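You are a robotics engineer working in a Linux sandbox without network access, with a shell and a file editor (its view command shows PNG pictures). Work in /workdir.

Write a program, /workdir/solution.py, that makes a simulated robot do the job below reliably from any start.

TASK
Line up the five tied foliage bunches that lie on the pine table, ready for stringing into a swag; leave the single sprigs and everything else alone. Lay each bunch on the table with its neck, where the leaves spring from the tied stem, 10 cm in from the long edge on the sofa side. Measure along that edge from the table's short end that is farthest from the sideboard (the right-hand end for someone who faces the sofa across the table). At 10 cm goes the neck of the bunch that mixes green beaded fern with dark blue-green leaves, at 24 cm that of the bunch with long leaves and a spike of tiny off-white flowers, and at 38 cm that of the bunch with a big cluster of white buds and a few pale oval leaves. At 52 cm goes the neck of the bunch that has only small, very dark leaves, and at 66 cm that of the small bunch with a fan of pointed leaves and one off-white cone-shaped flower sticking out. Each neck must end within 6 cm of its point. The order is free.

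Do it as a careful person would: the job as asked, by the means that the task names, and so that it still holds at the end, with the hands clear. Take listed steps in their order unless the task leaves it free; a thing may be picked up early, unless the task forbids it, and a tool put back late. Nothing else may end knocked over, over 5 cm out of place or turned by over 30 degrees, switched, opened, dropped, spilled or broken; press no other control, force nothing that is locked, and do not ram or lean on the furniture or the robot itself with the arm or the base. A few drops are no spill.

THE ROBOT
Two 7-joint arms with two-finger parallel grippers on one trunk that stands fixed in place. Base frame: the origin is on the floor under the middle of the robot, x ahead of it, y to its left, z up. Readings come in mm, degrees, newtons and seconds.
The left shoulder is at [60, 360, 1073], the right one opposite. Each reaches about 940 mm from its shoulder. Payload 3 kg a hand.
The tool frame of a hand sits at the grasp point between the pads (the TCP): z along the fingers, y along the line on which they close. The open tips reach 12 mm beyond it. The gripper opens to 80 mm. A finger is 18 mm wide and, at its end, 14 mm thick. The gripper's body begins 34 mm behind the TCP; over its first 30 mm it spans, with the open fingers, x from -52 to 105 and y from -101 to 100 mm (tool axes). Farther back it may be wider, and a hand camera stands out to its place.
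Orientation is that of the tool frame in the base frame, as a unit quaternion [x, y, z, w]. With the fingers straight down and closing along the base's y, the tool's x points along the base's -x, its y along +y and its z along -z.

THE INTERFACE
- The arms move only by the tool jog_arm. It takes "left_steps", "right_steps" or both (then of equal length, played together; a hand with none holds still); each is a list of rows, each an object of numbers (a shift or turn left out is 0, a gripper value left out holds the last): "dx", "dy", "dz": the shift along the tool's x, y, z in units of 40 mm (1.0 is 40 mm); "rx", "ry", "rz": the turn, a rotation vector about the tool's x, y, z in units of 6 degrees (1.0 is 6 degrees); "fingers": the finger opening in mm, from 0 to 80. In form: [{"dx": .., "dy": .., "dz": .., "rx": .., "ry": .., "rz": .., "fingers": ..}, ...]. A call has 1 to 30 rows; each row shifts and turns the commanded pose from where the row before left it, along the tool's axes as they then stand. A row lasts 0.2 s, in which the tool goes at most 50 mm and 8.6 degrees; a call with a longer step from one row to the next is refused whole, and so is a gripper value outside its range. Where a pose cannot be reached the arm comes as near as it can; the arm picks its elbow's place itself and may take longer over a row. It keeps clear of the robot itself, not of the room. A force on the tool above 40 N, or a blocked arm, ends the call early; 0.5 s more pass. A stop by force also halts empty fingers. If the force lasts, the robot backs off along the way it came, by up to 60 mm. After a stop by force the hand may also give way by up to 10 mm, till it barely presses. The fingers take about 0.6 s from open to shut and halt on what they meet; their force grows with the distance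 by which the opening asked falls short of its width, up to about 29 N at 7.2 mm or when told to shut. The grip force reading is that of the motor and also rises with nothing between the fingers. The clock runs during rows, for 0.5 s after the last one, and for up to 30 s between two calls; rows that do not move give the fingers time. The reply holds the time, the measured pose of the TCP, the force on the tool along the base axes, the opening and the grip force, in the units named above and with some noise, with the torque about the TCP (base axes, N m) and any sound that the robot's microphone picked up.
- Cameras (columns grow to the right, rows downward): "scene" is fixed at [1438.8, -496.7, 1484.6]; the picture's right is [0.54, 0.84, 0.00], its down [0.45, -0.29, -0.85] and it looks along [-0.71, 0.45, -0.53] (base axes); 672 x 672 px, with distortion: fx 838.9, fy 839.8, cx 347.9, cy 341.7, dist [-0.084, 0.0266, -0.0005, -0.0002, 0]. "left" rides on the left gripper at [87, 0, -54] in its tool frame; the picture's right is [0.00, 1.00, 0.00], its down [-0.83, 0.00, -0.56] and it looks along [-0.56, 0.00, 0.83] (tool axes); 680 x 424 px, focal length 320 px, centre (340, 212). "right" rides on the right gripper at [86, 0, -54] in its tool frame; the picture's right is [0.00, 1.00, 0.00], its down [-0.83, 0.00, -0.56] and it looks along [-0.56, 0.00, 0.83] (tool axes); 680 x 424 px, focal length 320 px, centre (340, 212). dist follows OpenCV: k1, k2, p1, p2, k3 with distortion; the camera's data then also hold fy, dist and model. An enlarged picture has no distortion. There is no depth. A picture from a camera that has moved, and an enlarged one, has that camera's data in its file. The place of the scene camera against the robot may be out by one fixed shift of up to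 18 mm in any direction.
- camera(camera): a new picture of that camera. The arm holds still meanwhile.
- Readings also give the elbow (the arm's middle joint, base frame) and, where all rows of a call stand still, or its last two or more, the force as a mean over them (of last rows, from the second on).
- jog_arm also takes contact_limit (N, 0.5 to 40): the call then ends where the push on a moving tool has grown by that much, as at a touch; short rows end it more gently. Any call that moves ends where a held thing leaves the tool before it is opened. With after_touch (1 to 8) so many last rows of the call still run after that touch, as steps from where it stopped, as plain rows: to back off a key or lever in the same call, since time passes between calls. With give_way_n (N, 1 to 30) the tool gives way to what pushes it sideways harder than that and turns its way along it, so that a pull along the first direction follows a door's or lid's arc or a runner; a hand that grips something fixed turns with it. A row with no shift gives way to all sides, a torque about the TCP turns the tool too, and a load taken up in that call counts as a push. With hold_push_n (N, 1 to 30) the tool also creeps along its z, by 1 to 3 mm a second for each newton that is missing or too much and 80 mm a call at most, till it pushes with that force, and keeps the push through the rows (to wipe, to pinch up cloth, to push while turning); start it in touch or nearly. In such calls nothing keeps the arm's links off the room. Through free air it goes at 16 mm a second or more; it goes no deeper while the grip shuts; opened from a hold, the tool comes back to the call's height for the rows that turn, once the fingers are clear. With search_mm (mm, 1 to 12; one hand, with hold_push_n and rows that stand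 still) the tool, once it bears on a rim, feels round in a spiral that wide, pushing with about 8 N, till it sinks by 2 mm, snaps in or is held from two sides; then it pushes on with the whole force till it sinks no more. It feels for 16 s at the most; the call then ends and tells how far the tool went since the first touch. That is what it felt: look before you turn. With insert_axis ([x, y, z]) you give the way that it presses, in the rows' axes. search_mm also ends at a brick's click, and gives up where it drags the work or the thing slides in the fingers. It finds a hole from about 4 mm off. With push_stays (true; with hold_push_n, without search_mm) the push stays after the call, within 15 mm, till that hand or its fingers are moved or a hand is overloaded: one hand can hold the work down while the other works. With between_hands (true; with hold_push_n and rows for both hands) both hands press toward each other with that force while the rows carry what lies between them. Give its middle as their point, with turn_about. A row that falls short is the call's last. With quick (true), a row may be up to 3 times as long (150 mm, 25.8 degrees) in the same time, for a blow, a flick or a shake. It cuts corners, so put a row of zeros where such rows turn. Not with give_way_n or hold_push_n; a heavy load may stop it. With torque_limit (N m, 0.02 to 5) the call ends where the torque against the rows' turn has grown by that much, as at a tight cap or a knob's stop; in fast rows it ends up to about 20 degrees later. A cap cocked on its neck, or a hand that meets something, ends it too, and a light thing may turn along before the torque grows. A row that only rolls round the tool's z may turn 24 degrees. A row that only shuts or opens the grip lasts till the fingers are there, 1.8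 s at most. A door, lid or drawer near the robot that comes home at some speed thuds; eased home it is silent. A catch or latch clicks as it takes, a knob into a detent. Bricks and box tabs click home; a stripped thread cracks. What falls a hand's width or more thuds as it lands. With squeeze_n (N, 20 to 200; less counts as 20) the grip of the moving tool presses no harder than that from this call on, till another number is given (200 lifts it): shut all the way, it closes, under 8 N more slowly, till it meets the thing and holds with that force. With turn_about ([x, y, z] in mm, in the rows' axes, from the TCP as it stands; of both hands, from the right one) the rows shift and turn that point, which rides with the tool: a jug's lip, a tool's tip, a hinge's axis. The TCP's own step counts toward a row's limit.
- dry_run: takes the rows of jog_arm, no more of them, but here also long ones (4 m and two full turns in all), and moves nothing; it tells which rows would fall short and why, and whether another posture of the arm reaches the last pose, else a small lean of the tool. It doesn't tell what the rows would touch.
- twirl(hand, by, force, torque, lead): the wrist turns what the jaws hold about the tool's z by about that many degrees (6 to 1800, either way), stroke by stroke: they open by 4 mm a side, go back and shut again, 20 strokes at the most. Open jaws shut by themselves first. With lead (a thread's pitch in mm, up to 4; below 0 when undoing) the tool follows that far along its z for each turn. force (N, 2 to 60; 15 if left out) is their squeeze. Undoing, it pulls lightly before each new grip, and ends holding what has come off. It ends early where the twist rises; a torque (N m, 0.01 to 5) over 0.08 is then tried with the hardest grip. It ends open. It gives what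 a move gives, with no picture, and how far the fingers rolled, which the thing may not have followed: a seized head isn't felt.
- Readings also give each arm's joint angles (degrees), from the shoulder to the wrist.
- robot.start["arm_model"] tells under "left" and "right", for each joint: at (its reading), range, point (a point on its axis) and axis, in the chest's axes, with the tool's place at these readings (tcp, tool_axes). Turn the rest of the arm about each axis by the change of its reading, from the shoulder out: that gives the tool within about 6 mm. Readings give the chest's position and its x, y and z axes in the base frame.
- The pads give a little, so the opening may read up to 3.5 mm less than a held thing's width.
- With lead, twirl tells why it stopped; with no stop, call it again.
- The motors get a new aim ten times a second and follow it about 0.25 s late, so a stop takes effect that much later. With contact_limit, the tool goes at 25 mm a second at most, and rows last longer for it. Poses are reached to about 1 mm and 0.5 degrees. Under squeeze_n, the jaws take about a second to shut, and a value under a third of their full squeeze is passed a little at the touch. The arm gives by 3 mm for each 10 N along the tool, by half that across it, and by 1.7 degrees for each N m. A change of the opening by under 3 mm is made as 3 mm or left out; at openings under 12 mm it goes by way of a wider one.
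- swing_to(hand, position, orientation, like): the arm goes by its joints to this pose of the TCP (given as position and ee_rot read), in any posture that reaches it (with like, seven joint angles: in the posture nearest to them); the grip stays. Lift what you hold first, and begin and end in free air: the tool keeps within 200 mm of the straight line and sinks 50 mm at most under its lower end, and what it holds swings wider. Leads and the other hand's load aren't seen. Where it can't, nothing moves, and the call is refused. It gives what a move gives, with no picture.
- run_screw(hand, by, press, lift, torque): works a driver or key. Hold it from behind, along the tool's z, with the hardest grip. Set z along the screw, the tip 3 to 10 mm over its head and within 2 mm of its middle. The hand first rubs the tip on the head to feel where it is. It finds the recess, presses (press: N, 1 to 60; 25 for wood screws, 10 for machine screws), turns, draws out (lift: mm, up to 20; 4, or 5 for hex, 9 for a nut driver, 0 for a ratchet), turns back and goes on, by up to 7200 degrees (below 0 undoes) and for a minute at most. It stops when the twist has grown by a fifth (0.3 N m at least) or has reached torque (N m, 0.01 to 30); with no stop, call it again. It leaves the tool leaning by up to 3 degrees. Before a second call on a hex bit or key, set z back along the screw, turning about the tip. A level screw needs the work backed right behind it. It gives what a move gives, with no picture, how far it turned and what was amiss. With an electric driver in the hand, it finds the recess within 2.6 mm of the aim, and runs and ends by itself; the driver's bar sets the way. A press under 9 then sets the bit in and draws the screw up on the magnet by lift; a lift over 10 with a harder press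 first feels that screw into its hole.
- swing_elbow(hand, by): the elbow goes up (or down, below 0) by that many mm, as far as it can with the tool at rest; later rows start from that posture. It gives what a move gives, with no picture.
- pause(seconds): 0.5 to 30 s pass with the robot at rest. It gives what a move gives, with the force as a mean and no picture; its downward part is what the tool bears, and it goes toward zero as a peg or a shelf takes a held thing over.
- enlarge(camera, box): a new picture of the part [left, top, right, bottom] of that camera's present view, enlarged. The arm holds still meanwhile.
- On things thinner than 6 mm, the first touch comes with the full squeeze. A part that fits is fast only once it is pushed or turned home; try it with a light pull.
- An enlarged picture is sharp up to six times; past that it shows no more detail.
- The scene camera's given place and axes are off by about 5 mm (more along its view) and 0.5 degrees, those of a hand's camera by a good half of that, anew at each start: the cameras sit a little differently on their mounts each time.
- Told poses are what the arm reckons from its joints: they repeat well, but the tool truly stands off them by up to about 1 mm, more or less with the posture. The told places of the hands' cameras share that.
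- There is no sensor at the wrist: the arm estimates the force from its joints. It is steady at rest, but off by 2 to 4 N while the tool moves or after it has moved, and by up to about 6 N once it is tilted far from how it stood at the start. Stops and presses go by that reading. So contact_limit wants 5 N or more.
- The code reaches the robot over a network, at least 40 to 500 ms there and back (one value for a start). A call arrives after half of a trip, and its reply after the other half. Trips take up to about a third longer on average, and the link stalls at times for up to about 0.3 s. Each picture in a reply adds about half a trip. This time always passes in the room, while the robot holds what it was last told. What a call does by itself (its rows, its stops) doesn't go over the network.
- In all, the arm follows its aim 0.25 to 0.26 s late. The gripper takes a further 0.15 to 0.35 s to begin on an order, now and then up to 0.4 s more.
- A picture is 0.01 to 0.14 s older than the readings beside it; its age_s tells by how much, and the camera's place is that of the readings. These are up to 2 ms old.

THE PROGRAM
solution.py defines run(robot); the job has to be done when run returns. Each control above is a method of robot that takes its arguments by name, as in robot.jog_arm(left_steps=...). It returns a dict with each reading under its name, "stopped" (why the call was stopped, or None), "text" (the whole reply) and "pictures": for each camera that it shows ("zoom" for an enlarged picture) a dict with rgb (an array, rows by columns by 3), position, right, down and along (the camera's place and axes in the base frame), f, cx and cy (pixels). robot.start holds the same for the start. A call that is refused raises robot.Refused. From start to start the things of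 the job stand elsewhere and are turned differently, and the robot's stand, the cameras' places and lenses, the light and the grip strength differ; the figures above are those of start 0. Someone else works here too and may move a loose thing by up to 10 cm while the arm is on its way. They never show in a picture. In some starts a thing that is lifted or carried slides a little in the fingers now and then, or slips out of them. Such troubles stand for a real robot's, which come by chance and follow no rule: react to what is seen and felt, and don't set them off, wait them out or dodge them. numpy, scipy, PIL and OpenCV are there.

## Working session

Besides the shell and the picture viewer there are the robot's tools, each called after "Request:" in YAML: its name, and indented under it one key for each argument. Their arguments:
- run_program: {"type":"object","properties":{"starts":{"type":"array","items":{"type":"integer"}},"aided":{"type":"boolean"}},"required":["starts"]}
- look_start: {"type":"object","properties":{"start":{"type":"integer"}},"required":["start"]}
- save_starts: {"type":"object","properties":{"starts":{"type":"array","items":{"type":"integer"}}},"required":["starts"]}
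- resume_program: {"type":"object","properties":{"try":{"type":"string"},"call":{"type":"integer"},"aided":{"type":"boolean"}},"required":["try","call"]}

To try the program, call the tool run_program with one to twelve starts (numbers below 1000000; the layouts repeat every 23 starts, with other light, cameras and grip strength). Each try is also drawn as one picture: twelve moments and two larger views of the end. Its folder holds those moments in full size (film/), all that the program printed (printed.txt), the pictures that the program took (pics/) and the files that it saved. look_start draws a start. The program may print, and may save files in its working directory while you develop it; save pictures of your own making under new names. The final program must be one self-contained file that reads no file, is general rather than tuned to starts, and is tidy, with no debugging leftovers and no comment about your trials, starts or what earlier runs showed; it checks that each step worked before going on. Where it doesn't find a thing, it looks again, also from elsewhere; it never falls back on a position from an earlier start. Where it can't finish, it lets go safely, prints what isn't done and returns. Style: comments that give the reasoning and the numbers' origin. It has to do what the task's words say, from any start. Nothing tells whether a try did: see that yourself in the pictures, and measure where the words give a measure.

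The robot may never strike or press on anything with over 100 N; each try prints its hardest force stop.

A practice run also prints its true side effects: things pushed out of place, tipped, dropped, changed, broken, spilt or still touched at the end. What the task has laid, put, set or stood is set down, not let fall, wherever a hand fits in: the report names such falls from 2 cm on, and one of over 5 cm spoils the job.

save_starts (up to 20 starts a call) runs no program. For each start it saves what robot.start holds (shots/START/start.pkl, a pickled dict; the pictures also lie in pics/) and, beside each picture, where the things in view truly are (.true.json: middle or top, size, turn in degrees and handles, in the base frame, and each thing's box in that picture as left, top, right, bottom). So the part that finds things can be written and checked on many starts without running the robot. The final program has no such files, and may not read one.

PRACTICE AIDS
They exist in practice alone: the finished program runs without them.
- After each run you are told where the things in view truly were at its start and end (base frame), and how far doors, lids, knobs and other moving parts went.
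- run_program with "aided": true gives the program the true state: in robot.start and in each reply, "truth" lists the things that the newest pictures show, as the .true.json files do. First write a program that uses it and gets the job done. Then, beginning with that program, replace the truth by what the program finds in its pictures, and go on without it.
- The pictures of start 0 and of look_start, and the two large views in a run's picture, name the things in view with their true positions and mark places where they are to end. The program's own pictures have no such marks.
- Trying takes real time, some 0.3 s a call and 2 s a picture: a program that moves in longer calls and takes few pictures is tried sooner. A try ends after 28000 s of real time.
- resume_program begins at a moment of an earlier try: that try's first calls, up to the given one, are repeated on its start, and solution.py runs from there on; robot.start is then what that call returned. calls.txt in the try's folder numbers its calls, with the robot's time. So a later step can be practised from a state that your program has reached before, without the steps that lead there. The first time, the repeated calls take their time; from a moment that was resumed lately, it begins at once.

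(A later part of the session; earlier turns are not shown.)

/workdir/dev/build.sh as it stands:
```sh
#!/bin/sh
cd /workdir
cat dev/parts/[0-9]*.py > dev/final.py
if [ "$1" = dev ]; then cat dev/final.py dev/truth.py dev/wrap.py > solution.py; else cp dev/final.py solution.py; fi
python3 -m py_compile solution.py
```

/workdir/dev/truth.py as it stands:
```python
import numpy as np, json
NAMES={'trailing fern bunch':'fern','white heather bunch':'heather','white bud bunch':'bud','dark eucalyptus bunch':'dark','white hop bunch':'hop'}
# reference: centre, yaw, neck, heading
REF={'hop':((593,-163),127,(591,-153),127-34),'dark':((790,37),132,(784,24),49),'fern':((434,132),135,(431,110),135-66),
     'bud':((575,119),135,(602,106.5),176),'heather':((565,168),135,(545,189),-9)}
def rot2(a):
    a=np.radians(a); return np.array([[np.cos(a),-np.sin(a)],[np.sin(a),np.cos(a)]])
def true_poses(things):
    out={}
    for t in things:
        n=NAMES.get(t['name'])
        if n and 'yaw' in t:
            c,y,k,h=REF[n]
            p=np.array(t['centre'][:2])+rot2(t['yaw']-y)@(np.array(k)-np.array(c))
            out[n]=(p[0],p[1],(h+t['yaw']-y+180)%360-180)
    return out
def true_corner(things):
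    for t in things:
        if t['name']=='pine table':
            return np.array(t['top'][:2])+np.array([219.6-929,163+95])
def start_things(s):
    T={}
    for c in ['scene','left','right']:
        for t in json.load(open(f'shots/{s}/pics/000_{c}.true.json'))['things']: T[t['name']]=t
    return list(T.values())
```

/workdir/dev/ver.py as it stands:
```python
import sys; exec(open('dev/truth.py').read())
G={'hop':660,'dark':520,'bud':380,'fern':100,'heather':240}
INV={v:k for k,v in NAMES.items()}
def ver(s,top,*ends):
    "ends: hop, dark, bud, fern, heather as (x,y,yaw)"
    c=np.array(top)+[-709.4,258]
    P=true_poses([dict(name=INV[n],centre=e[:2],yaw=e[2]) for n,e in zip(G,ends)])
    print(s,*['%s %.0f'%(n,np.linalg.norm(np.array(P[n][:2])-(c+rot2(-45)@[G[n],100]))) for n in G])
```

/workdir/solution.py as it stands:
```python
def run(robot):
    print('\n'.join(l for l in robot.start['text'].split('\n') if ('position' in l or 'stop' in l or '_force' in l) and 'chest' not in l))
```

Request:
resume_program:
  try: "054_start4002"
  call: 21
  aided: true

```text
start 4002: the program ran to its end; ended at 40 s after 0 calls; force stops 1, the hardest at 40 N; side effects: none; picture: runs/057_start4002/film.png
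truly, at the start (base frame, mm): white hop bunch middle [593.0, -163.0, 725.0], turned 127.0 degrees; pine table top [929.0, -95.0, 720.0], turned 135.0 degrees; dark eucalyptus bunch middle [856.0, 147.0, 734.0], turned 65.0 degrees; white bud bunch middle [575.0, 119.0, 729.0], turned 135.0 degrees; trailing fern bunch middle [434.0, 132.0, 724.0], turned 135.0 degrees; white heather bunch middle [565.0, 168.0, 727.0], turned 135.0 degrees; willow leaf spray of the white hop bunch middle [610.0, -106.0, 730.0], turned to 0.1 degrees (shut 0.0, open 30.0); main spray of the white hop bunch middle [614.0, -112.0, 724.0], turned to 0.4 degrees (shut 0.0, open 30.0); dark eucalyptus spray of the trailing fern bunch middle [439.0, 208.0, 732.0], turned to 1.3 degrees (shut 0.0, open 30.0); bead fern spray of the trailing fern bunch middle [474.0, 200.0, 728.0], turned to -0.4 degrees (shut 0.0, open 30.0); main spray of the trailing fern bunch middle [493.0, 211.0, 724.0], turned to 1.3 degrees (shut 0.0, open 30.0); white hop spray of the white hop bunch middle [555.0, -81.0, 732.0], turned to -1.1 degrees (shut 0.0, open 30.0); sage leaf spray of the white bud bunch middle [539.0, 151.0, 736.0], turned to 0.4 degrees (shut 0.0, open 30.0); main spray of the white bud bunch middle [483.0, 135.0, 731.0], turned to 3.7 degrees (shut 0.0, open 30.0); white bud spray of the white bud bunch middle [528.0, 103.0, 738.0], turned to -4.8 degrees (shut 0.0, open 30.0); leaf rosette of the white heather bunch middle [578.0, 160.0, 730.0], turned to -0.8 degrees (shut 0.0, open 30.0)
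truly, at the end (base frame, mm): white hop bunch middle [593.0, -163.0, 725.0], turned 127.0 degrees; pine table top [929.0, -95.0, 720.0], turned 135.0 degrees; dark eucalyptus bunch middle [856.0, 147.0, 734.0], turned 65.0 degrees; white bud bunch middle [575.0, 119.0, 729.0], turned 135.0 degrees; trailing fern bunch middle [434.0, 132.0, 724.0], turned 135.0 degrees; white heather bunch middle [565.0, 168.0, 727.0], turned 135.0 degrees; main spray of the white hop bunch middle [614.0, -112.0, 724.0], turned to 0.4 degrees (shut 0.0, open 30.0); willow leaf spray of the white hop bunch middle [610.0, -106.0, 730.0], turned to 0.1 degrees (shut 0.0, open 30.0); white hop spray of the white hop bunch middle [555.0, -81.0, 732.0], turned to -1.1 degrees (shut 0.0, open 30.0); twine offcut middle [816.0, -31.0, 721.0]; short piece of twine middle [547.0, -37.0, 721.0]; white heather sprig middle [1017.0, -415.0, 723.0], turned 135.0 degrees; main spray of the white heather bunch middle [652.0, 126.0, 729.0], turned to -0.3 degrees (shut 0.0, open 30.0); twine tie middle [972.0, -491.0, 721.0]; white hop sprig middle [1032.0, -369.0, 725.0], turned 135.0 degrees; green florist wire middle [932.0, -525.0, 721.0]
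truly, parts that move: willow leaf spray of the white hop bunch turns from 0 (shut) to 30 (open) degrees: 0.1 at the start, 0.1 to 0.1 on the way, 0.1 at the end; main spray of the white hop bunch turns from 0 (shut) to 30 (open) degrees: 0.4 at the start, 0.4 to 0.4 on the way, 0.4 at the end; dark eucalyptus spray of the trailing fern bunch turns from 0 (shut) to 30 (open) degrees: 1.3 at the start, 1.3 to 1.3 on the way, 1.3 at the end; bead fern spray of the trailing fern bunch turns from 0 (shut) to 30 (open) degrees: -0.4 at the start, -0.4 to -0.4 on the way, -0.4 at the end; main spray of the trailing fern bunch turns from 0 (shut) to 30 (open) degrees: 1.3 at the start, 1.3 to 1.3 on the way, 1.3 at the end; white hop spray of the white hop bunch turns from 0 (shut) to 30 (open) degrees: -1.1 at the start, -1.1 to -1.1 on the way, -1.1 at the end; sage leaf spray of the white bud bunch turns from 0 (shut) to 30 (open) degrees: 0.4 at the start, 0.4 to 0.4 on the way, 0.4 at the end; main spray of the white bud bunch turns from 0 (shut) to 30 (open) degrees: 3.7 at the start, 3.7 to 3.7 on the way, 3.7 at the end
left_position: [379.7, 560.2, 1050.2]
left_force: [-0.7, -1.0, -0.3]
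left_finger_force: 0.0
right_position: [715.9, -225.2, 731.4]
right_force: [-2.2, -2.2, 0.9]
right_finger_force: 0.4
stops so far: 1, the hardest at 40 N
stopped in row 18 (right hand): the force on the tool passed its limit at 40 N (the readings are from after the stop); the commanded pose is now the measured one
```

```bash
cd /workdir && sh dev/build.sh && cmp solution.py dev/cand_054.py && echo clean
```

```text
clean
```

Request:
run_program:
  starts: [4007,4008,4009,4011,4012,4015]

```text
start 4007: the program ran to its end; ended at 274 s after 178 calls; force stops 0; side effects: none; picture: runs/058_start4007/film.png
truly, at the start (base frame, mm): white hop bunch middle [621.0, -204.0, 725.0], turned 144.0 degrees; pine table top [964.0, -130.0, 720.0], turned 135.0 degrees; dark eucalyptus bunch middle [799.0, -7.0, 734.0], turned 135.0 degrees; white bud bunch middle [610.0, 84.0, 729.0], turned 135.0 degrees; trailing fern bunch middle [469.0, 97.0, 724.0], turned 135.0 degrees; white heather bunch middle [601.0, 133.0, 727.0], turned 135.0 degrees; willow leaf spray of the white hop bunch middle [621.0, -144.0, 730.0], turned to 0.1 degrees (shut 0.0, open 30.0); main spray of the white hop bunch middle [627.0, -148.0, 724.0], turned to 0.4 degrees (shut 0.0, open 30.0); white hop spray of the white hop bunch middle [561.0, -136.0, 732.0], turned to -1.1 degrees (shut 0.0, open 30.0); sage leaf spray of the white bud bunch middle [574.0, 116.0, 736.0], turned to 0.4 degrees (shut 0.0, open 30.0); bead fern spray of the trailing fern bunch middle [509.0, 165.0, 728.0], turned to -0.4 degrees (shut 0.0, open 30.0); main spray of the trailing fern bunch middle [528.0, 175.0, 724.0], turned to 1.3 degrees (shut 0.0, open 30.0); dark eucalyptus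 spray of the trailing fern bunch middle [474.0, 173.0, 732.0], turned to 1.3 degrees (shut 0.0, open 30.0); leaf rosette of the white heather bunch middle [614.0, 124.0, 730.0], turned to -0.8 degrees (shut 0.0, open 30.0); main spray of the white bud bunch middle [518.0, 100.0, 731.0], turned to 3.7 degrees (shut 0.0, open 30.0); white bud spray of the white bud bunch middle [563.0, 67.0, 738.0], turned to -4.8 degrees (shut 0.0, open 30.0)
truly, at the end (base frame, mm): white hop bunch middle [789.0, -288.0, 725.0], turned 81.0 degrees; pine table top [964.0, -130.0, 720.0], turned 135.0 degrees; dark eucalyptus bunch middle [705.0, -164.0, 734.0], turned 125.0 degrees; white bud bunch middle [623.0, -64.0, 727.0], turned 8.0 degrees; trailing fern bunch middle [403.0, 140.0, 724.0], turned 129.0 degrees; white heather bunch middle [528.0, 23.0, 727.0], turned -171.0 degrees; white bud spray of the white bud bunch middle [639.0, -18.0, 740.0], turned to -4.8 degrees (shut 0.0, open 30.0); sage leaf spray of the white bud bunch middle [671.0, -55.0, 733.0], turned to -0.7 degrees (shut 0.0, open 30.0); main spray of the white bud bunch middle [691.0, 0.0, 731.0], turned to 1.7 degrees (shut 0.0, open 30.0); short piece of twine middle [584.0, -77.0, 721.0]; leaf rosette of the white heather bunch middle [542.0, 29.0, 730.0], turned to -1.2 degrees (shut 0.0, open 30.0); main spray of the white heather bunch middle [612.0, 69.0, 729.0], turned to -0.3 degrees (shut 0.0, open 30.0); willow leaf spray of the white heather bunch middle [578.0, 91.0, 728.0], turned to -0.2 degrees (shut 0.0, open 30.0); dark eucalyptus spray of the dark eucalyptus bunch middle [744.0, -139.0, 736.0], turned to -2.0 degrees (shut 0.0, open 30.0); main spray of the dark eucalyptus bunch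 middle [769.0, -119.0, 729.0], turned to -0.0 degrees (shut 0.0, open 30.0); twine offcut middle [851.0, -67.0, 721.0]
truly, parts that move: willow leaf spray of the white hop bunch turns from 0 (shut) to 30 (open) degrees: 0.1 at the start, -2.1 to 0.1 on the way, -0 at the end; main spray of the white hop bunch turns from 0 (shut) to 30 (open) degrees: 0.4 at the start, -1.2 to 0.4 on the way, 0.2 at the end; white hop spray of the white hop bunch turns from 0 (shut) to 30 (open) degrees: -1.1 at the start, -2.3 to -1.1 on the way, -1.3 at the end; sage leaf spray of the white bud bunch turns from 0 (shut) to 30 (open) degrees: 0.4 at the start, -0.7 to 1.1 on the way, -0.7 at the end; bead fern spray of the trailing fern bunch turns from 0 (shut) to 30 (open) degrees: -0.4 at the start, -2.8 to 2.7 on the way, -0.2 at the end; main spray of the trailing fern bunch turns from 0 (shut) to 30 (open) degrees: 1.3 at the start, -4.1 to 6.1 on the way, 1.6 at the end; dark eucalyptus spray of the trailing fern bunch turns from 0 (shut) to 30 (open) degrees: 1.3 at the start, -0.8 to 4.1 on the way, 1.4 at the end; leaf rosette of the white heather bunch turns from 0 (shut) to 30 (open) degrees: -0.8 at the start, -2.3 to -0.8 on the way, -1.2 at the end
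Carry: cone flower bunch, right arm
Carry: dark leaf bunch, right arm
Sweep: white bud bunch, right arm
Carry: white bud bunch, right arm
Carry: fern bunch, right arm
Carry: flower spike bunch, right arm
Done: the neck of the fern bunch is 6 mm from its point
Done: the neck of the flower spike bunch is 2 mm from its point
Done: the neck of the white bud bunch is 3 mm from its point
Done: the neck of the dark leaf bunch is 5 mm from its point
Done: the neck of the cone flower bunch is 8 mm from its point

start 4008: the program ran to its end; ended at 329 s after 178 calls; force stops 0; side effects: none; picture: runs/058_start4008/film.png
truly, at the start (base frame, mm): white hop bunch middle [644.0, -158.0, 725.0], turned 143.0 degrees; pine table top [964.0, -130.0, 720.0], turned 135.0 degrees; dark eucalyptus bunch middle [754.0, 9.0, 734.0], turned 98.0 degrees; white bud bunch middle [610.0, 84.0, 729.0], turned 135.0 degrees; trailing fern bunch middle [469.0, 97.0, 724.0], turned 135.0 degrees; white heather bunch middle [601.0, 133.0, 727.0], turned 135.0 degrees; main spray of the trailing fern bunch middle [528.0, 175.0, 724.0], turned to 1.3 degrees (shut 0.0, open 30.0); leaf rosette of the white heather bunch middle [614.0, 124.0, 730.0], turned to -0.8 degrees (shut 0.0, open 30.0); sage leaf spray of the white bud bunch middle [574.0, 116.0, 736.0], turned to 0.4 degrees (shut 0.0, open 30.0); bead fern spray of the trailing fern bunch middle [509.0, 165.0, 728.0], turned to -0.4 degrees (shut 0.0, open 30.0); willow leaf spray of the white heather bunch middle [685.0, 131.0, 728.0], turned to -0.2 degrees (shut 0.0, open 30.0); dark eucalyptus spray of the trailing fern bunch middle [474.0, 173.0, 732.0], turned to 1.3 degrees (shut 0.0, open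 30.0); main spray of the white bud bunch middle [518.0, 100.0, 731.0], turned to 3.7 degrees (shut 0.0, open 30.0); white bud spray of the white bud bunch middle [563.0, 67.0, 738.0], turned to -4.8 degrees (shut 0.0, open 30.0); white hop spray of the white hop bunch middle [585.0, -89.0, 732.0], turned to -1.1 degrees (shut 0.0, open 30.0); main spray of the white heather bunch middle [687.0, 91.0, 729.0], turned to -0.3 degrees (shut 0.0, open 30.0)
truly, at the end (base frame, mm): white hop bunch middle [787.0, -286.0, 725.0], turned 81.0 degrees; pine table top [964.0, -130.0, 720.0], turned 135.0 degrees; dark eucalyptus bunch middle [702.0, -163.0, 734.0], turned 124.0 degrees; white bud bunch middle [621.0, -63.0, 727.0], turned 8.0 degrees; trailing fern bunch middle [402.0, 142.0, 724.0], turned 128.0 degrees; white heather bunch middle [526.0, 25.0, 727.0], turned -172.0 degrees; white bud spray of the white bud bunch middle [636.0, -18.0, 740.0], turned to -4.8 degrees (shut 0.0, open 30.0); sage leaf spray of the white bud bunch middle [668.0, -55.0, 733.0], turned to -0.6 degrees (shut 0.0, open 30.0); main spray of the white bud bunch middle [689.0, 0.0, 731.0], turned to 1.5 degrees (shut 0.0, open 30.0); short piece of twine middle [584.0, -77.0, 721.0]; leaf rosette of the white heather bunch middle [541.0, 30.0, 730.0], turned to -1.1 degrees (shut 0.0, open 30.0); main spray of the white heather bunch middle [611.0, 69.0, 729.0], turned to -0.3 degrees (shut 0.0, open 30.0); willow leaf spray of the white heather bunch middle [578.0, 92.0, 728.0], turned to -0.2 degrees (shut 0.0, open 30.0); dark eucalyptus spray of the dark eucalyptus bunch middle [741.0, -139.0, 736.0], turned to -2.0 degrees (shut 0.0, open 30.0); main spray of the dark eucalyptus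 bunch middle [766.0, -119.0, 729.0], turned to -0.0 degrees (shut 0.0, open 30.0); twine offcut middle [851.0, -67.0, 721.0]
truly, parts that move: main spray of the trailing fern bunch turns from 0 (shut) to 30 (open) degrees: 1.3 at the start, -2.4 to 5.6 on the way, 1.5 at the end; leaf rosette of the white heather bunch turns from 0 (shut) to 30 (open) degrees: -0.8 at the start, -2.3 to -0.8 on the way, -1.1 at the end; sage leaf spray of the white bud bunch turns from 0 (shut) to 30 (open) degrees: 0.4 at the start, -0.7 to 1.1 on the way, -0.6 at the end; bead fern spray of the trailing fern bunch turns from 0 (shut) to 30 (open) degrees: -0.4 at the start, -1.7 to 2.5 on the way, -0.2 at the end; willow leaf spray of the white heather bunch turns from 0 (shut) to 30 (open) degrees: -0.2 at the start, -5.7 to 0.5 on the way, -0.2 at the end; dark eucalyptus spray of the trailing fern bunch turns from 0 (shut) to 30 (open) degrees: 1.3 at the start, 0.2 to 3.5 on the way, 1.4 at the end; main spray of the white bud bunch turns from 0 (shut) to 30 (open) degrees: 3.7 at the start, -0.9 to 3.7 on the way, 1.5 at the end; white bud spray of the white bud bunch turns from 0 (shut) to 30 (open) degrees: -4.8 at the start, -4.8 to -3.5 on the way, -4.8 at the end
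Carry: cone flower bunch, right arm
Carry: dark leaf bunch, right arm
Sweep: white bud bunch, right arm
Carry: white bud bunch, right arm
Carry: fern bunch, right arm
Carry: flower spike bunch, right arm
Done: the neck of the fern bunch is 6 mm from its point
Done: the neck of the flower spike bunch is 2 mm from its point
Done: the neck of the white bud bunch is 3 mm from its point
Done: the neck of the dark leaf bunch is 5 mm from its point
Done: the neck of the cone flower bunch is 8 mm from its point

start 4009: the program ran to its end; ended at 353 s after 226 calls; force stops 0; side effects: none; picture: runs/058_start4009/film.png
truly, at the start (base frame, mm): white hop bunch middle [569.0, -230.0, 725.0], turned 135.0 degrees; pine table top [929.0, -165.0, 720.0], turned 135.0 degrees; dark eucalyptus bunch middle [800.0, 57.0, 734.0], turned 71.0 degrees; white bud bunch middle [575.0, 49.0, 729.0], turned 135.0 degrees; trailing fern bunch middle [434.0, 62.0, 724.0], turned 135.0 degrees; white heather bunch middle [565.0, 97.0, 727.0], turned 135.0 degrees; willow leaf spray of the white heather bunch middle [650.0, 96.0, 728.0], turned to -0.2 degrees (shut 0.0, open 30.0); leaf rosette of the white heather bunch middle [578.0, 89.0, 730.0], turned to -0.8 degrees (shut 0.0, open 30.0); main spray of the white heather bunch middle [652.0, 56.0, 729.0], turned to -0.3 degrees (shut 0.0, open 30.0); sage leaf spray of the white bud bunch middle [539.0, 80.0, 736.0], turned to 0.4 degrees (shut 0.0, open 30.0); main spray of the trailing fern bunch middle [493.0, 140.0, 724.0], turned to 1.3 degrees (shut 0.0, open 30.0); white bud spray of the white bud bunch middle [528.0, 32.0, 738.0], turned to -4.8 degrees (shut 0.0, open 30.0); bead fern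 spray of the trailing fern bunch middle [474.0, 130.0, 728.0], turned to -0.4 degrees (shut 0.0, open 30.0); main spray of the white bud bunch middle [483.0, 65.0, 731.0], turned to 3.7 degrees (shut 0.0, open 30.0); willow leaf spray of the white hop bunch middle [577.0, -171.0, 730.0], turned to -0.0 degrees (shut 0.0, open 30.0); dark eucalyptus spray of the trailing fern bunch middle [439.0, 137.0, 732.0], turned to 1.3 degrees (shut 0.0, open 30.0)
truly, at the end (base frame, mm): white hop bunch middle [750.0, -327.0, 725.0], turned 80.0 degrees; pine table top [929.0, -165.0, 720.0], turned 135.0 degrees; dark eucalyptus bunch middle [664.0, -205.0, 734.0], turned 124.0 degrees; white bud bunch middle [588.0, -101.0, 727.0], turned 8.0 degrees; trailing fern bunch middle [369.0, 105.0, 724.0], turned 128.0 degrees; white heather bunch middle [491.0, -12.0, 727.0], turned -168.0 degrees; white bud spray of the white bud bunch middle [604.0, -55.0, 740.0], turned to -4.8 degrees (shut 0.0, open 30.0); sage leaf spray of the white bud bunch middle [635.0, -93.0, 733.0], turned to -0.5 degrees (shut 0.0, open 30.0); main spray of the white bud bunch middle [656.0, -37.0, 731.0], turned to 1.6 degrees (shut 0.0, open 30.0); short piece of twine middle [549.0, -112.0, 721.0]; leaf rosette of the white heather bunch middle [505.0, -6.0, 730.0], turned to -1.2 degrees (shut 0.0, open 30.0); main spray of the white heather bunch middle [573.0, 37.0, 729.0], turned to -0.3 degrees (shut 0.0, open 30.0); dark eucalyptus spray of the dark eucalyptus bunch middle [703.0, -181.0, 736.0], turned to -2.0 degrees (shut 0.0, open 30.0); willow leaf spray of the white heather bunch middle [538.0, 57.0, 728.0], turned to -0.2 degrees (shut 0.0, open 30.0); main spray of the dark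 eucalyptus bunch middle [729.0, -160.0, 729.0], turned to -0.0 degrees (shut 0.0, open 30.0); twine offcut middle [816.0, -102.0, 721.0]
truly, parts that move: willow leaf spray of the white heather bunch turns from 0 (shut) to 30 (open) degrees: -0.2 at the start, -5.8 to 0.4 on the way, -0.2 at the end; leaf rosette of the white heather bunch turns from 0 (shut) to 30 (open) degrees: -0.8 at the start, -2.3 to -0.8 on the way, -1.2 at the end; main spray of the white heather bunch turns from 0 (shut) to 30 (open) degrees: -0.3 at the start, -1.8 to 1.7 on the way, -0.3 at the end; sage leaf spray of the white bud bunch turns from 0 (shut) to 30 (open) degrees: 0.4 at the start, -0.8 to 1.1 on the way, -0.5 at the end; main spray of the trailing fern bunch turns from 0 (shut) to 30 (open) degrees: 1.3 at the start, -1.8 to 5.5 on the way, 1.4 at the end; white bud spray of the white bud bunch turns from 0 (shut) to 30 (open) degrees: -4.8 at the start, -4.8 to -3.5 on the way, -4.8 at the end; bead fern spray of the trailing fern bunch turns from 0 (shut) to 30 (open) degrees: -0.4 at the start, -1.3 to 2.4 on the way, -0.3 at the end; main spray of the white bud bunch turns from 0 (shut) to 30 (open) degrees: 3.7 at the start, -0.9 to 3.7 on the way, 1.6 at the end
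Carry: cone flower bunch, right arm
Sweep: white bud bunch, right arm
Carry: white bud bunch, right arm
Carry: fern bunch, right arm
Carry: flower spike bunch, right arm
Carry: dark leaf bunch, left arm
Carry: dark leaf bunch, right arm
Done: the neck of the fern bunch is 7 mm from its point
Done: the neck of the flower spike bunch is 2 mm from its point
Done: the neck of the white bud bunch is 4 mm from its point
Done: the neck of the dark leaf bunch is 5 mm from its point
Done: the neck of the cone flower bunch is 8 mm from its point

start 4011: the program ran to its end; ended at 275 s after 178 calls; force stops 1, the hardest at 40 N; side effects: none; picture: runs/058_start4011/film.png
truly, at the start (base frame, mm): white hop bunch middle [571.0, -161.0, 725.0], turned 112.0 degrees; pine table top [964.0, -130.0, 720.0], turned 135.0 degrees; dark eucalyptus bunch middle [771.0, -2.0, 734.0], turned 131.0 degrees; white bud bunch middle [610.0, 84.0, 729.0], turned 135.0 degrees; trailing fern bunch middle [469.0, 97.0, 724.0], turned 135.0 degrees; white heather bunch middle [601.0, 133.0, 727.0], turned 135.0 degrees; leaf rosette of the white heather bunch middle [614.0, 124.0, 730.0], turned to -0.8 degrees (shut 0.0, open 30.0); sage leaf spray of the white bud bunch middle [574.0, 116.0, 736.0], turned to 0.4 degrees (shut 0.0, open 30.0); willow leaf spray of the white heather bunch middle [685.0, 131.0, 728.0], turned to -0.2 degrees (shut 0.0, open 30.0); main spray of the trailing fern bunch middle [528.0, 175.0, 724.0], turned to 1.3 degrees (shut 0.0, open 30.0); white bud spray of the white bud bunch middle [563.0, 67.0, 738.0], turned to -4.8 degrees (shut 0.0, open 30.0); main spray of the white heather bunch middle [687.0, 91.0, 729.0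], turned to -0.3 degrees (shut 0.0, open 30.0); bead fern spray of the trailing fern bunch middle [509.0, 165.0, 728.0], turned to -0.4 degrees (shut 0.0, open 30.0); main spray of the white bud bunch middle [518.0, 100.0, 731.0], turned to 3.7 degrees (shut 0.0, open 30.0); dark eucalyptus spray of the trailing fern bunch middle [474.0, 173.0, 732.0], turned to 1.3 degrees (shut 0.0, open 30.0); willow leaf spray of the white hop bunch middle [601.0, -110.0, 730.0], turned to 0.1 degrees (shut 0.0, open 30.0)
truly, at the end (base frame, mm): white hop bunch middle [786.0, -285.0, 725.0], turned 79.0 degrees; pine table top [964.0, -130.0, 720.0], turned 135.0 degrees; dark eucalyptus bunch middle [701.0, -164.0, 734.0], turned 124.0 degrees; white bud bunch middle [622.0, -63.0, 727.0], turned 8.0 degrees; trailing fern bunch middle [400.0, 141.0, 724.0], turned 129.0 degrees; white heather bunch middle [526.0, 25.0, 727.0], turned -172.0 degrees; white bud spray of the white bud bunch middle [638.0, -17.0, 740.0], turned to -4.8 degrees (shut 0.0, open 30.0); sage leaf spray of the white bud bunch middle [669.0, -55.0, 733.0], turned to -0.7 degrees (shut 0.0, open 30.0); main spray of the white bud bunch middle [690.0, 1.0, 731.0], turned to 1.4 degrees (shut 0.0, open 30.0); short piece of twine middle [584.0, -76.0, 721.0]; leaf rosette of the white heather bunch middle [540.0, 30.0, 730.0], turned to -1.1 degrees (shut 0.0, open 30.0); main spray of the white heather bunch middle [611.0, 69.0, 729.0], turned to -0.3 degrees (shut 0.0, open 30.0); willow leaf spray of the white heather bunch middle [577.0, 91.0, 728.0], turned to -0.2 degrees (shut 0.0, open 30.0); dark eucalyptus spray of the dark eucalyptus bunch middle [739.0, -139.0, 736.0], turned to -2.0 degrees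 (shut 0.0, open 30.0); main spray of the dark eucalyptus bunch middle [765.0, -119.0, 729.0], turned to -0.0 degrees (shut 0.0, open 30.0); twine offcut middle [851.0, -67.0, 721.0]
truly, parts that move: leaf rosette of the white heather bunch turns from 0 (shut) to 30 (open) degrees: -0.8 at the start, -2.3 to -0.8 on the way, -1.1 at the end; sage leaf spray of the white bud bunch turns from 0 (shut) to 30 (open) degrees: 0.4 at the start, -0.7 to 1.1 on the way, -0.7 at the end; willow leaf spray of the white heather bunch turns from 0 (shut) to 30 (open) degrees: -0.2 at the start, -5.7 to 0.4 on the way, -0.2 at the end; main spray of the trailing fern bunch turns from 0 (shut) to 30 (open) degrees: 1.3 at the start, -3.4 to 5.5 on the way, 1.2 at the end; white bud spray of the white bud bunch turns from 0 (shut) to 30 (open) degrees: -4.8 at the start, -4.8 to -3.7 on the way, -4.8 at the end; main spray of the white heather bunch turns from 0 (shut) to 30 (open) degrees: -0.3 at the start, -1.8 to 1.7 on the way, -0.3 at the end; bead fern spray of the trailing fern bunch turns from 0 (shut) to 30 (open) degrees: -0.4 at the start, -2.5 to 2.4 on the way, -0.4 at the end; main spray of the white bud bunch turns from 0 (shut) to 30 (open) degrees: 3.7 at the start, -0.9 to 3.7 on the way, 1.4 at the end
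Carry: cone flower bunch, right arm
Carry: dark leaf bunch, right arm
Sweep: white bud bunch, right arm
Carry: white bud bunch, right arm
Carry: fern bunch, right arm
Carry: flower spike bunch, right arm
Done: the neck of the fern bunch is 5 mm from its point
Done: the neck of the flower spike bunch is 2 mm from its point
Done: the neck of the white bud bunch is 4 mm from its point
Done: the neck of the dark leaf bunch is 5 mm from its point
Done: the neck of the cone flower bunch is 9 mm from its point

start 4012: the program ran to its end; ended at 399 s after 227 calls; force stops 0; side effects: none; picture: runs/058_start4012/film.png
truly, at the start (base frame, mm): white hop bunch middle [604.0, -194.0, 725.0], turned 135.0 degrees; pine table top [964.0, -130.0, 720.0], turned 135.0 degrees; dark eucalyptus bunch middle [808.0, 53.0, 734.0], turned 87.0 degrees; white bud bunch middle [610.0, 84.0, 729.0], turned 135.0 degrees; trailing fern bunch middle [469.0, 97.0, 724.0], turned 135.0 degrees; white heather bunch middle [601.0, 133.0, 727.0], turned 135.0 degrees; main spray of the trailing fern bunch middle [528.0, 175.0, 724.0], turned to 1.3 degrees (shut 0.0, open 30.0); leaf rosette of the white heather bunch middle [614.0, 124.0, 730.0], turned to -0.8 degrees (shut 0.0, open 30.0); sage leaf spray of the white bud bunch middle [574.0, 116.0, 736.0], turned to 0.4 degrees (shut 0.0, open 30.0); bead fern spray of the trailing fern bunch middle [509.0, 165.0, 728.0], turned to -0.4 degrees (shut 0.0, open 30.0); dark eucalyptus spray of the trailing fern bunch middle [474.0, 173.0, 732.0], turned to 1.3 degrees (shut 0.0, open 30.0); willow leaf spray of the white heather bunch middle [685.0, 131.0, 728.0], turned to -0.2 degrees (shut 0.0, open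 30.0); willow leaf spray of the white hop bunch middle [613.0, -136.0, 730.0], turned to -0.0 degrees (shut 0.0, open 30.0); main spray of the white hop bunch middle [618.0, -140.0, 724.0], turned to 0.4 degrees (shut 0.0, open 30.0); main spray of the white bud bunch middle [518.0, 100.0, 731.0], turned to 3.7 degrees (shut 0.0, open 30.0); white hop spray of the white hop bunch middle [555.0, -118.0, 732.0], turned to -1.0 degrees (shut 0.0, open 30.0)
truly, at the end (base frame, mm): white hop bunch middle [791.0, -283.0, 725.0], turned 82.0 degrees; pine table top [964.0, -130.0, 720.0], turned 135.0 degrees; dark eucalyptus bunch middle [708.0, -161.0, 734.0], turned 126.0 degrees; white bud bunch middle [629.0, -64.0, 727.0], turned -4.0 degrees; trailing fern bunch middle [405.0, 144.0, 724.0], turned 130.0 degrees; white heather bunch middle [531.0, 26.0, 727.0], turned -171.0 degrees; white bud spray of the white bud bunch middle [653.0, -22.0, 740.0], turned to -4.5 degrees (shut 0.0, open 30.0); sage leaf spray of the white bud bunch middle [676.0, -66.0, 733.0], turned to -0.7 degrees (shut 0.0, open 30.0); short piece of twine middle [583.0, -77.0, 721.0]; main spray of the white bud bunch middle [709.0, -16.0, 730.0], turned to 0.7 degrees (shut 0.0, open 30.0); leaf rosette of the white heather bunch middle [545.0, 31.0, 730.0], turned to -1.2 degrees (shut 0.0, open 30.0); main spray of the white heather bunch middle [616.0, 71.0, 729.0], turned to -0.3 degrees (shut 0.0, open 30.0); willow leaf spray of the white heather bunch middle [582.0, 93.0, 728.0], turned to -0.2 degrees (shut 0.0, open 30.0); dark eucalyptus spray of the dark eucalyptus bunch middle [745.0, -136.0, 736.0], turned to -2.0 degrees (shut 0.0, open 30.0); main spray of the dark eucalyptus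 bunch middle [770.0, -115.0, 729.0], turned to -0.0 degrees (shut 0.0, open 30.0); twine offcut middle [851.0, -67.0, 721.0]
truly, parts that move: main spray of the trailing fern bunch turns from 0 (shut) to 30 (open) degrees: 1.3 at the start, -5.8 to 7 on the way, 1.4 at the end; leaf rosette of the white heather bunch turns from 0 (shut) to 30 (open) degrees: -0.8 at the start, -2.4 to -0.8 on the way, -1.2 at the end; sage leaf spray of the white bud bunch turns from 0 (shut) to 30 (open) degrees: 0.4 at the start, -0.7 to 1.1 on the way, -0.7 at the end; bead fern spray of the trailing fern bunch turns from 0 (shut) to 30 (open) degrees: -0.4 at the start, -2.9 to 3.3 on the way, -0.3 at the end; dark eucalyptus spray of the trailing fern bunch turns from 0 (shut) to 30 (open) degrees: 1.3 at the start, -2.8 to 4.1 on the way, 1.4 at the end; willow leaf spray of the white heather bunch turns from 0 (shut) to 30 (open) degrees: -0.2 at the start, -5.7 to 0.3 on the way, -0.2 at the end; willow leaf spray of the white hop bunch turns from 0 (shut) to 30 (open) degrees: -0 at the start, -2.2 to -0 on the way, -0.3 at the end; main spray of the white hop bunch turns from 0 (shut) to 30 (open) degrees: 0.4 at the start, -1.2 to 0.4 on the way, 0.1 at the end
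Carry: cone flower bunch, right arm
Sweep: white bud bunch, right arm
Carry: white bud bunch, right arm
Carry: fern bunch, right arm
Carry: flower spike bunch, right arm
Carry: dark leaf bunch, left arm
Carry: dark leaf bunch, right arm
Done: the neck of the fern bunch is 5 mm from its point
Done: the neck of the flower spike bunch is 2 mm from its point
Done: the neck of the white bud bunch is 7 mm from its point
Done: the neck of the dark leaf bunch is 4 mm from its point
Done: the neck of the cone flower bunch is 8 mm from its point

start 4015: the program ran to its end; ended at 428 s after 257 calls; force stops 0; side effects: none; picture: runs/058_start4015/film.png
truly, at the start (base frame, mm): white hop bunch middle [533.0, -194.0, 725.0], turned 135.0 degrees; pine table top [894.0, -130.0, 720.0], turned 135.0 degrees; dark eucalyptus bunch middle [826.0, 8.0, 734.0], turned -176.0 degrees; white bud bunch middle [539.0, 84.0, 729.0], turned 135.0 degrees; trailing fern bunch middle [398.0, 97.0, 724.0], turned 135.0 degrees; white heather bunch middle [530.0, 133.0, 727.0], turned 135.0 degrees; sage leaf spray of the white bud bunch middle [504.0, 116.0, 736.0], turned to 0.4 degrees (shut 0.0, open 30.0); leaf rosette of the white heather bunch middle [543.0, 124.0, 730.0], turned to -0.8 degrees (shut 0.0, open 30.0); main spray of the trailing fern bunch middle [458.0, 175.0, 724.0], turned to 1.3 degrees (shut 0.0, open 30.0); bead fern spray of the trailing fern bunch middle [439.0, 165.0, 728.0], turned to -0.4 degrees (shut 0.0, open 30.0); dark eucalyptus spray of the trailing fern bunch middle [403.0, 173.0, 732.0], turned to 1.3 degrees (shut 0.0, open 30.0); main spray of the white bud bunch middle [447.0, 100.0, 731.0], turned to 3.7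 degrees (shut 0.0, open 30.0); white bud spray of the white bud bunch middle [493.0, 67.0, 738.0], turned to -4.8 degrees (shut 0.0, open 30.0); willow leaf spray of the white heather bunch middle [614.0, 131.0, 728.0], turned to -0.2 degrees (shut 0.0, open 30.0); main spray of the white heather bunch middle [617.0, 91.0, 729.0], turned to -0.3 degrees (shut 0.0, open 30.0); willow leaf spray of the white hop bunch middle [542.0, -136.0, 730.0], turned to -0.0 degrees (shut 0.0, open 30.0)
truly, at the end (base frame, mm): white hop bunch middle [721.0, -289.0, 725.0], turned 80.0 degrees; pine table top [894.0, -130.0, 720.0], turned 135.0 degrees; dark eucalyptus bunch middle [635.0, -166.0, 734.0], turned 125.0 degrees; white bud bunch middle [556.0, -64.0, 727.0], turned 8.0 degrees; trailing fern bunch middle [335.0, 138.0, 724.0], turned 128.0 degrees; white heather bunch middle [460.0, 23.0, 727.0], turned -172.0 degrees; white bud spray of the white bud bunch middle [571.0, -18.0, 740.0], turned to -4.6 degrees (shut 0.0, open 30.0); sage leaf spray of the white bud bunch middle [603.0, -55.0, 732.0], turned to -1.4 degrees (shut 0.0, open 30.0); main spray of the white bud bunch middle [624.0, 0.0, 731.0], turned to 1.5 degrees (shut 0.0, open 30.0); short piece of twine middle [512.0, -73.0, 721.0]; main spray of the white heather bunch middle [545.0, 67.0, 729.0], turned to -0.3 degrees (shut 0.0, open 30.0); leaf rosette of the white heather bunch middle [474.0, 28.0, 730.0], turned to -1.2 degrees (shut 0.0, open 30.0); willow leaf spray of the white heather bunch middle [511.0, 89.0, 728.0], turned to -0.2 degrees (shut 0.0, open 30.0); dark eucalyptus spray of the dark eucalyptus bunch middle [673.0, -141.0, 736.0], turned to -2.0 degrees (shut 0.0, open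 30.0); main spray of the dark eucalyptus bunch middle [698.0, -121.0, 729.0], turned to -0.0 degrees (shut 0.0, open 30.0); twine offcut middle [781.0, -67.0, 721.0]
truly, parts that move: sage leaf spray of the white bud bunch turns from 0 (shut) to 30 (open) degrees: 0.4 at the start, -1.4 to 1.1 on the way, -1.4 at the end; leaf rosette of the white heather bunch turns from 0 (shut) to 30 (open) degrees: -0.8 at the start, -2.4 to -0.8 on the way, -1.2 at the end; main spray of the trailing fern bunch turns from 0 (shut) to 30 (open) degrees: 1.3 at the start, -5.2 to 7.5 on the way, 1.3 at the end; bead fern spray of the trailing fern bunch turns from 0 (shut) to 30 (open) degrees: -0.4 at the start, -2.8 to 3.5 on the way, -0.4 at the end; dark eucalyptus spray of the trailing fern bunch turns from 0 (shut) to 30 (open) degrees: 1.3 at the start, -2 to 4.1 on the way, 1.2 at the end; main spray of the white bud bunch turns from 0 (shut) to 30 (open) degrees: 3.7 at the start, -1.1 to 3.7 on the way, 1.5 at the end; white bud spray of the white bud bunch turns from 0 (shut) to 30 (open) degrees: -4.8 at the start, -4.8 to -4 on the way, -4.6 at the end; willow leaf spray of the white heather bunch turns from 0 (shut) to 30 (open) degrees: -0.2 at the start, -5.7 to 0.4 on the way, -0.2 at the end
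Carry: cone flower bunch, right arm
Sweep: white bud bunch, right arm
Carry: white bud bunch, right arm
Carry: fern bunch, right arm
Carry: flower spike bunch, right arm
Drag: dark leaf bunch, left arm
Carry: dark leaf bunch, right arm
  That did not work: stopped in row 8 (right hand): the held thing left the tool; the commanded pose is now the measured one
Carry: dark leaf bunch, right arm
  That did not work: stopped in row 3 (right hand): the held thing left the tool; the commanded pose is now the measured one
Carry: dark leaf bunch, right arm
Done: the neck of the fern bunch is 4 mm from its point
Done: the neck of the flower spike bunch is 5 mm from its point
Done: the neck of the white bud bunch is 7 mm from its point
Done: the neck of the dark leaf bunch is 7 mm from its point
Done: the neck of the cone flower bunch is 10 mm from its point
```

```bash
cd /workdir; python3 - <<'EOF'
import numpy as np
exec(open('/workdir/dev/ver.py').read())
ver(4007,(964,-130),(789,-288,81),(705,-164,125),(623,-64,8),(403,140,129),(528,23,-171))
ver(4008,(964,-130),(787,-286,81),(702,-163,124),(621,-63,8),(402,142,128),(526,25,-172))
ver(4009,(929,-165),(750,-327,80),(664,-205,124),(588,-101,8),(369,105,128),(491,-12,-168))
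ver(4011,(964,-130),(786,-285,79),(701,-164,124),(622,-63,8),(400,141,129),(526,25,-172))
ver(4012,(964,-130),(791,-283,82),(708,-161,126),(629,-64,-4),(405,144,130),(531,26,-171))
ver(4015,(894,-130),(721,-289,80),(635,-166,125),(556,-64,8),(335,138,128),(460,23,-172))
EOF
cmp solution.py dev/cand_054.py && echo clean; grep -n -i "start [0-9]\|trial\|earlier run\|truth\|debug" solution.py; python3 -m pyflakes solution.py 2>/dev/null
```

```text
4007 hop 12 dark 8 bud 9 fern 10 heather 11
4008 hop 10 dark 6 bud 7 fern 7 heather 8
4009 hop 16 dark 13 bud 10 fern 10 heather 12
4011 hop 9 dark 7 bud 7 fern 9 heather 8
4012 hop 8 dark 9 bud 7 fern 7 heather 10
4015 hop 14 dark 10 bud 10 fern 12 heather 11
clean
```

View /workdir/runs/058_start4015/film.png

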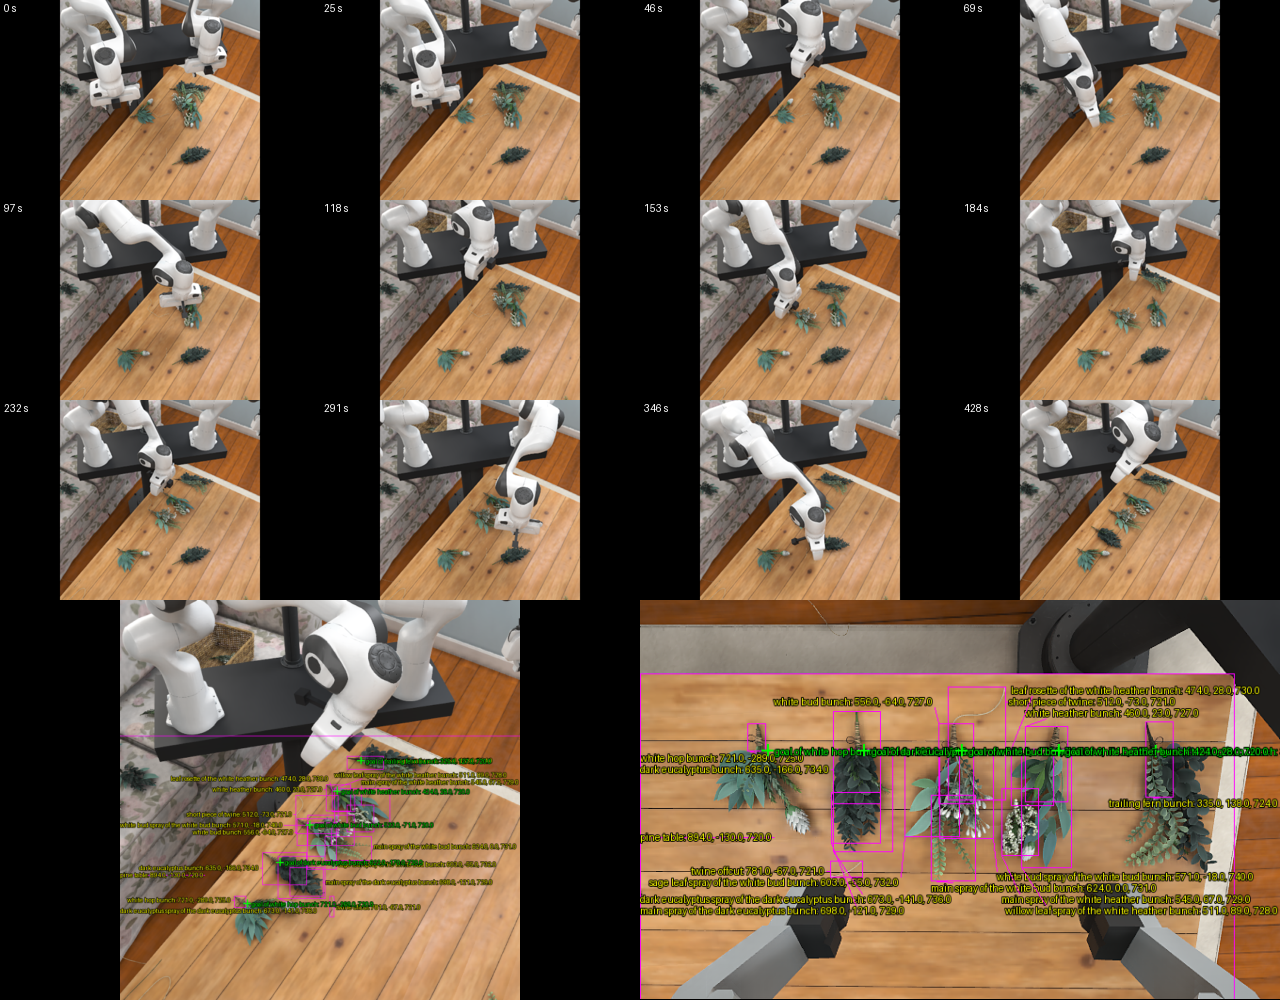

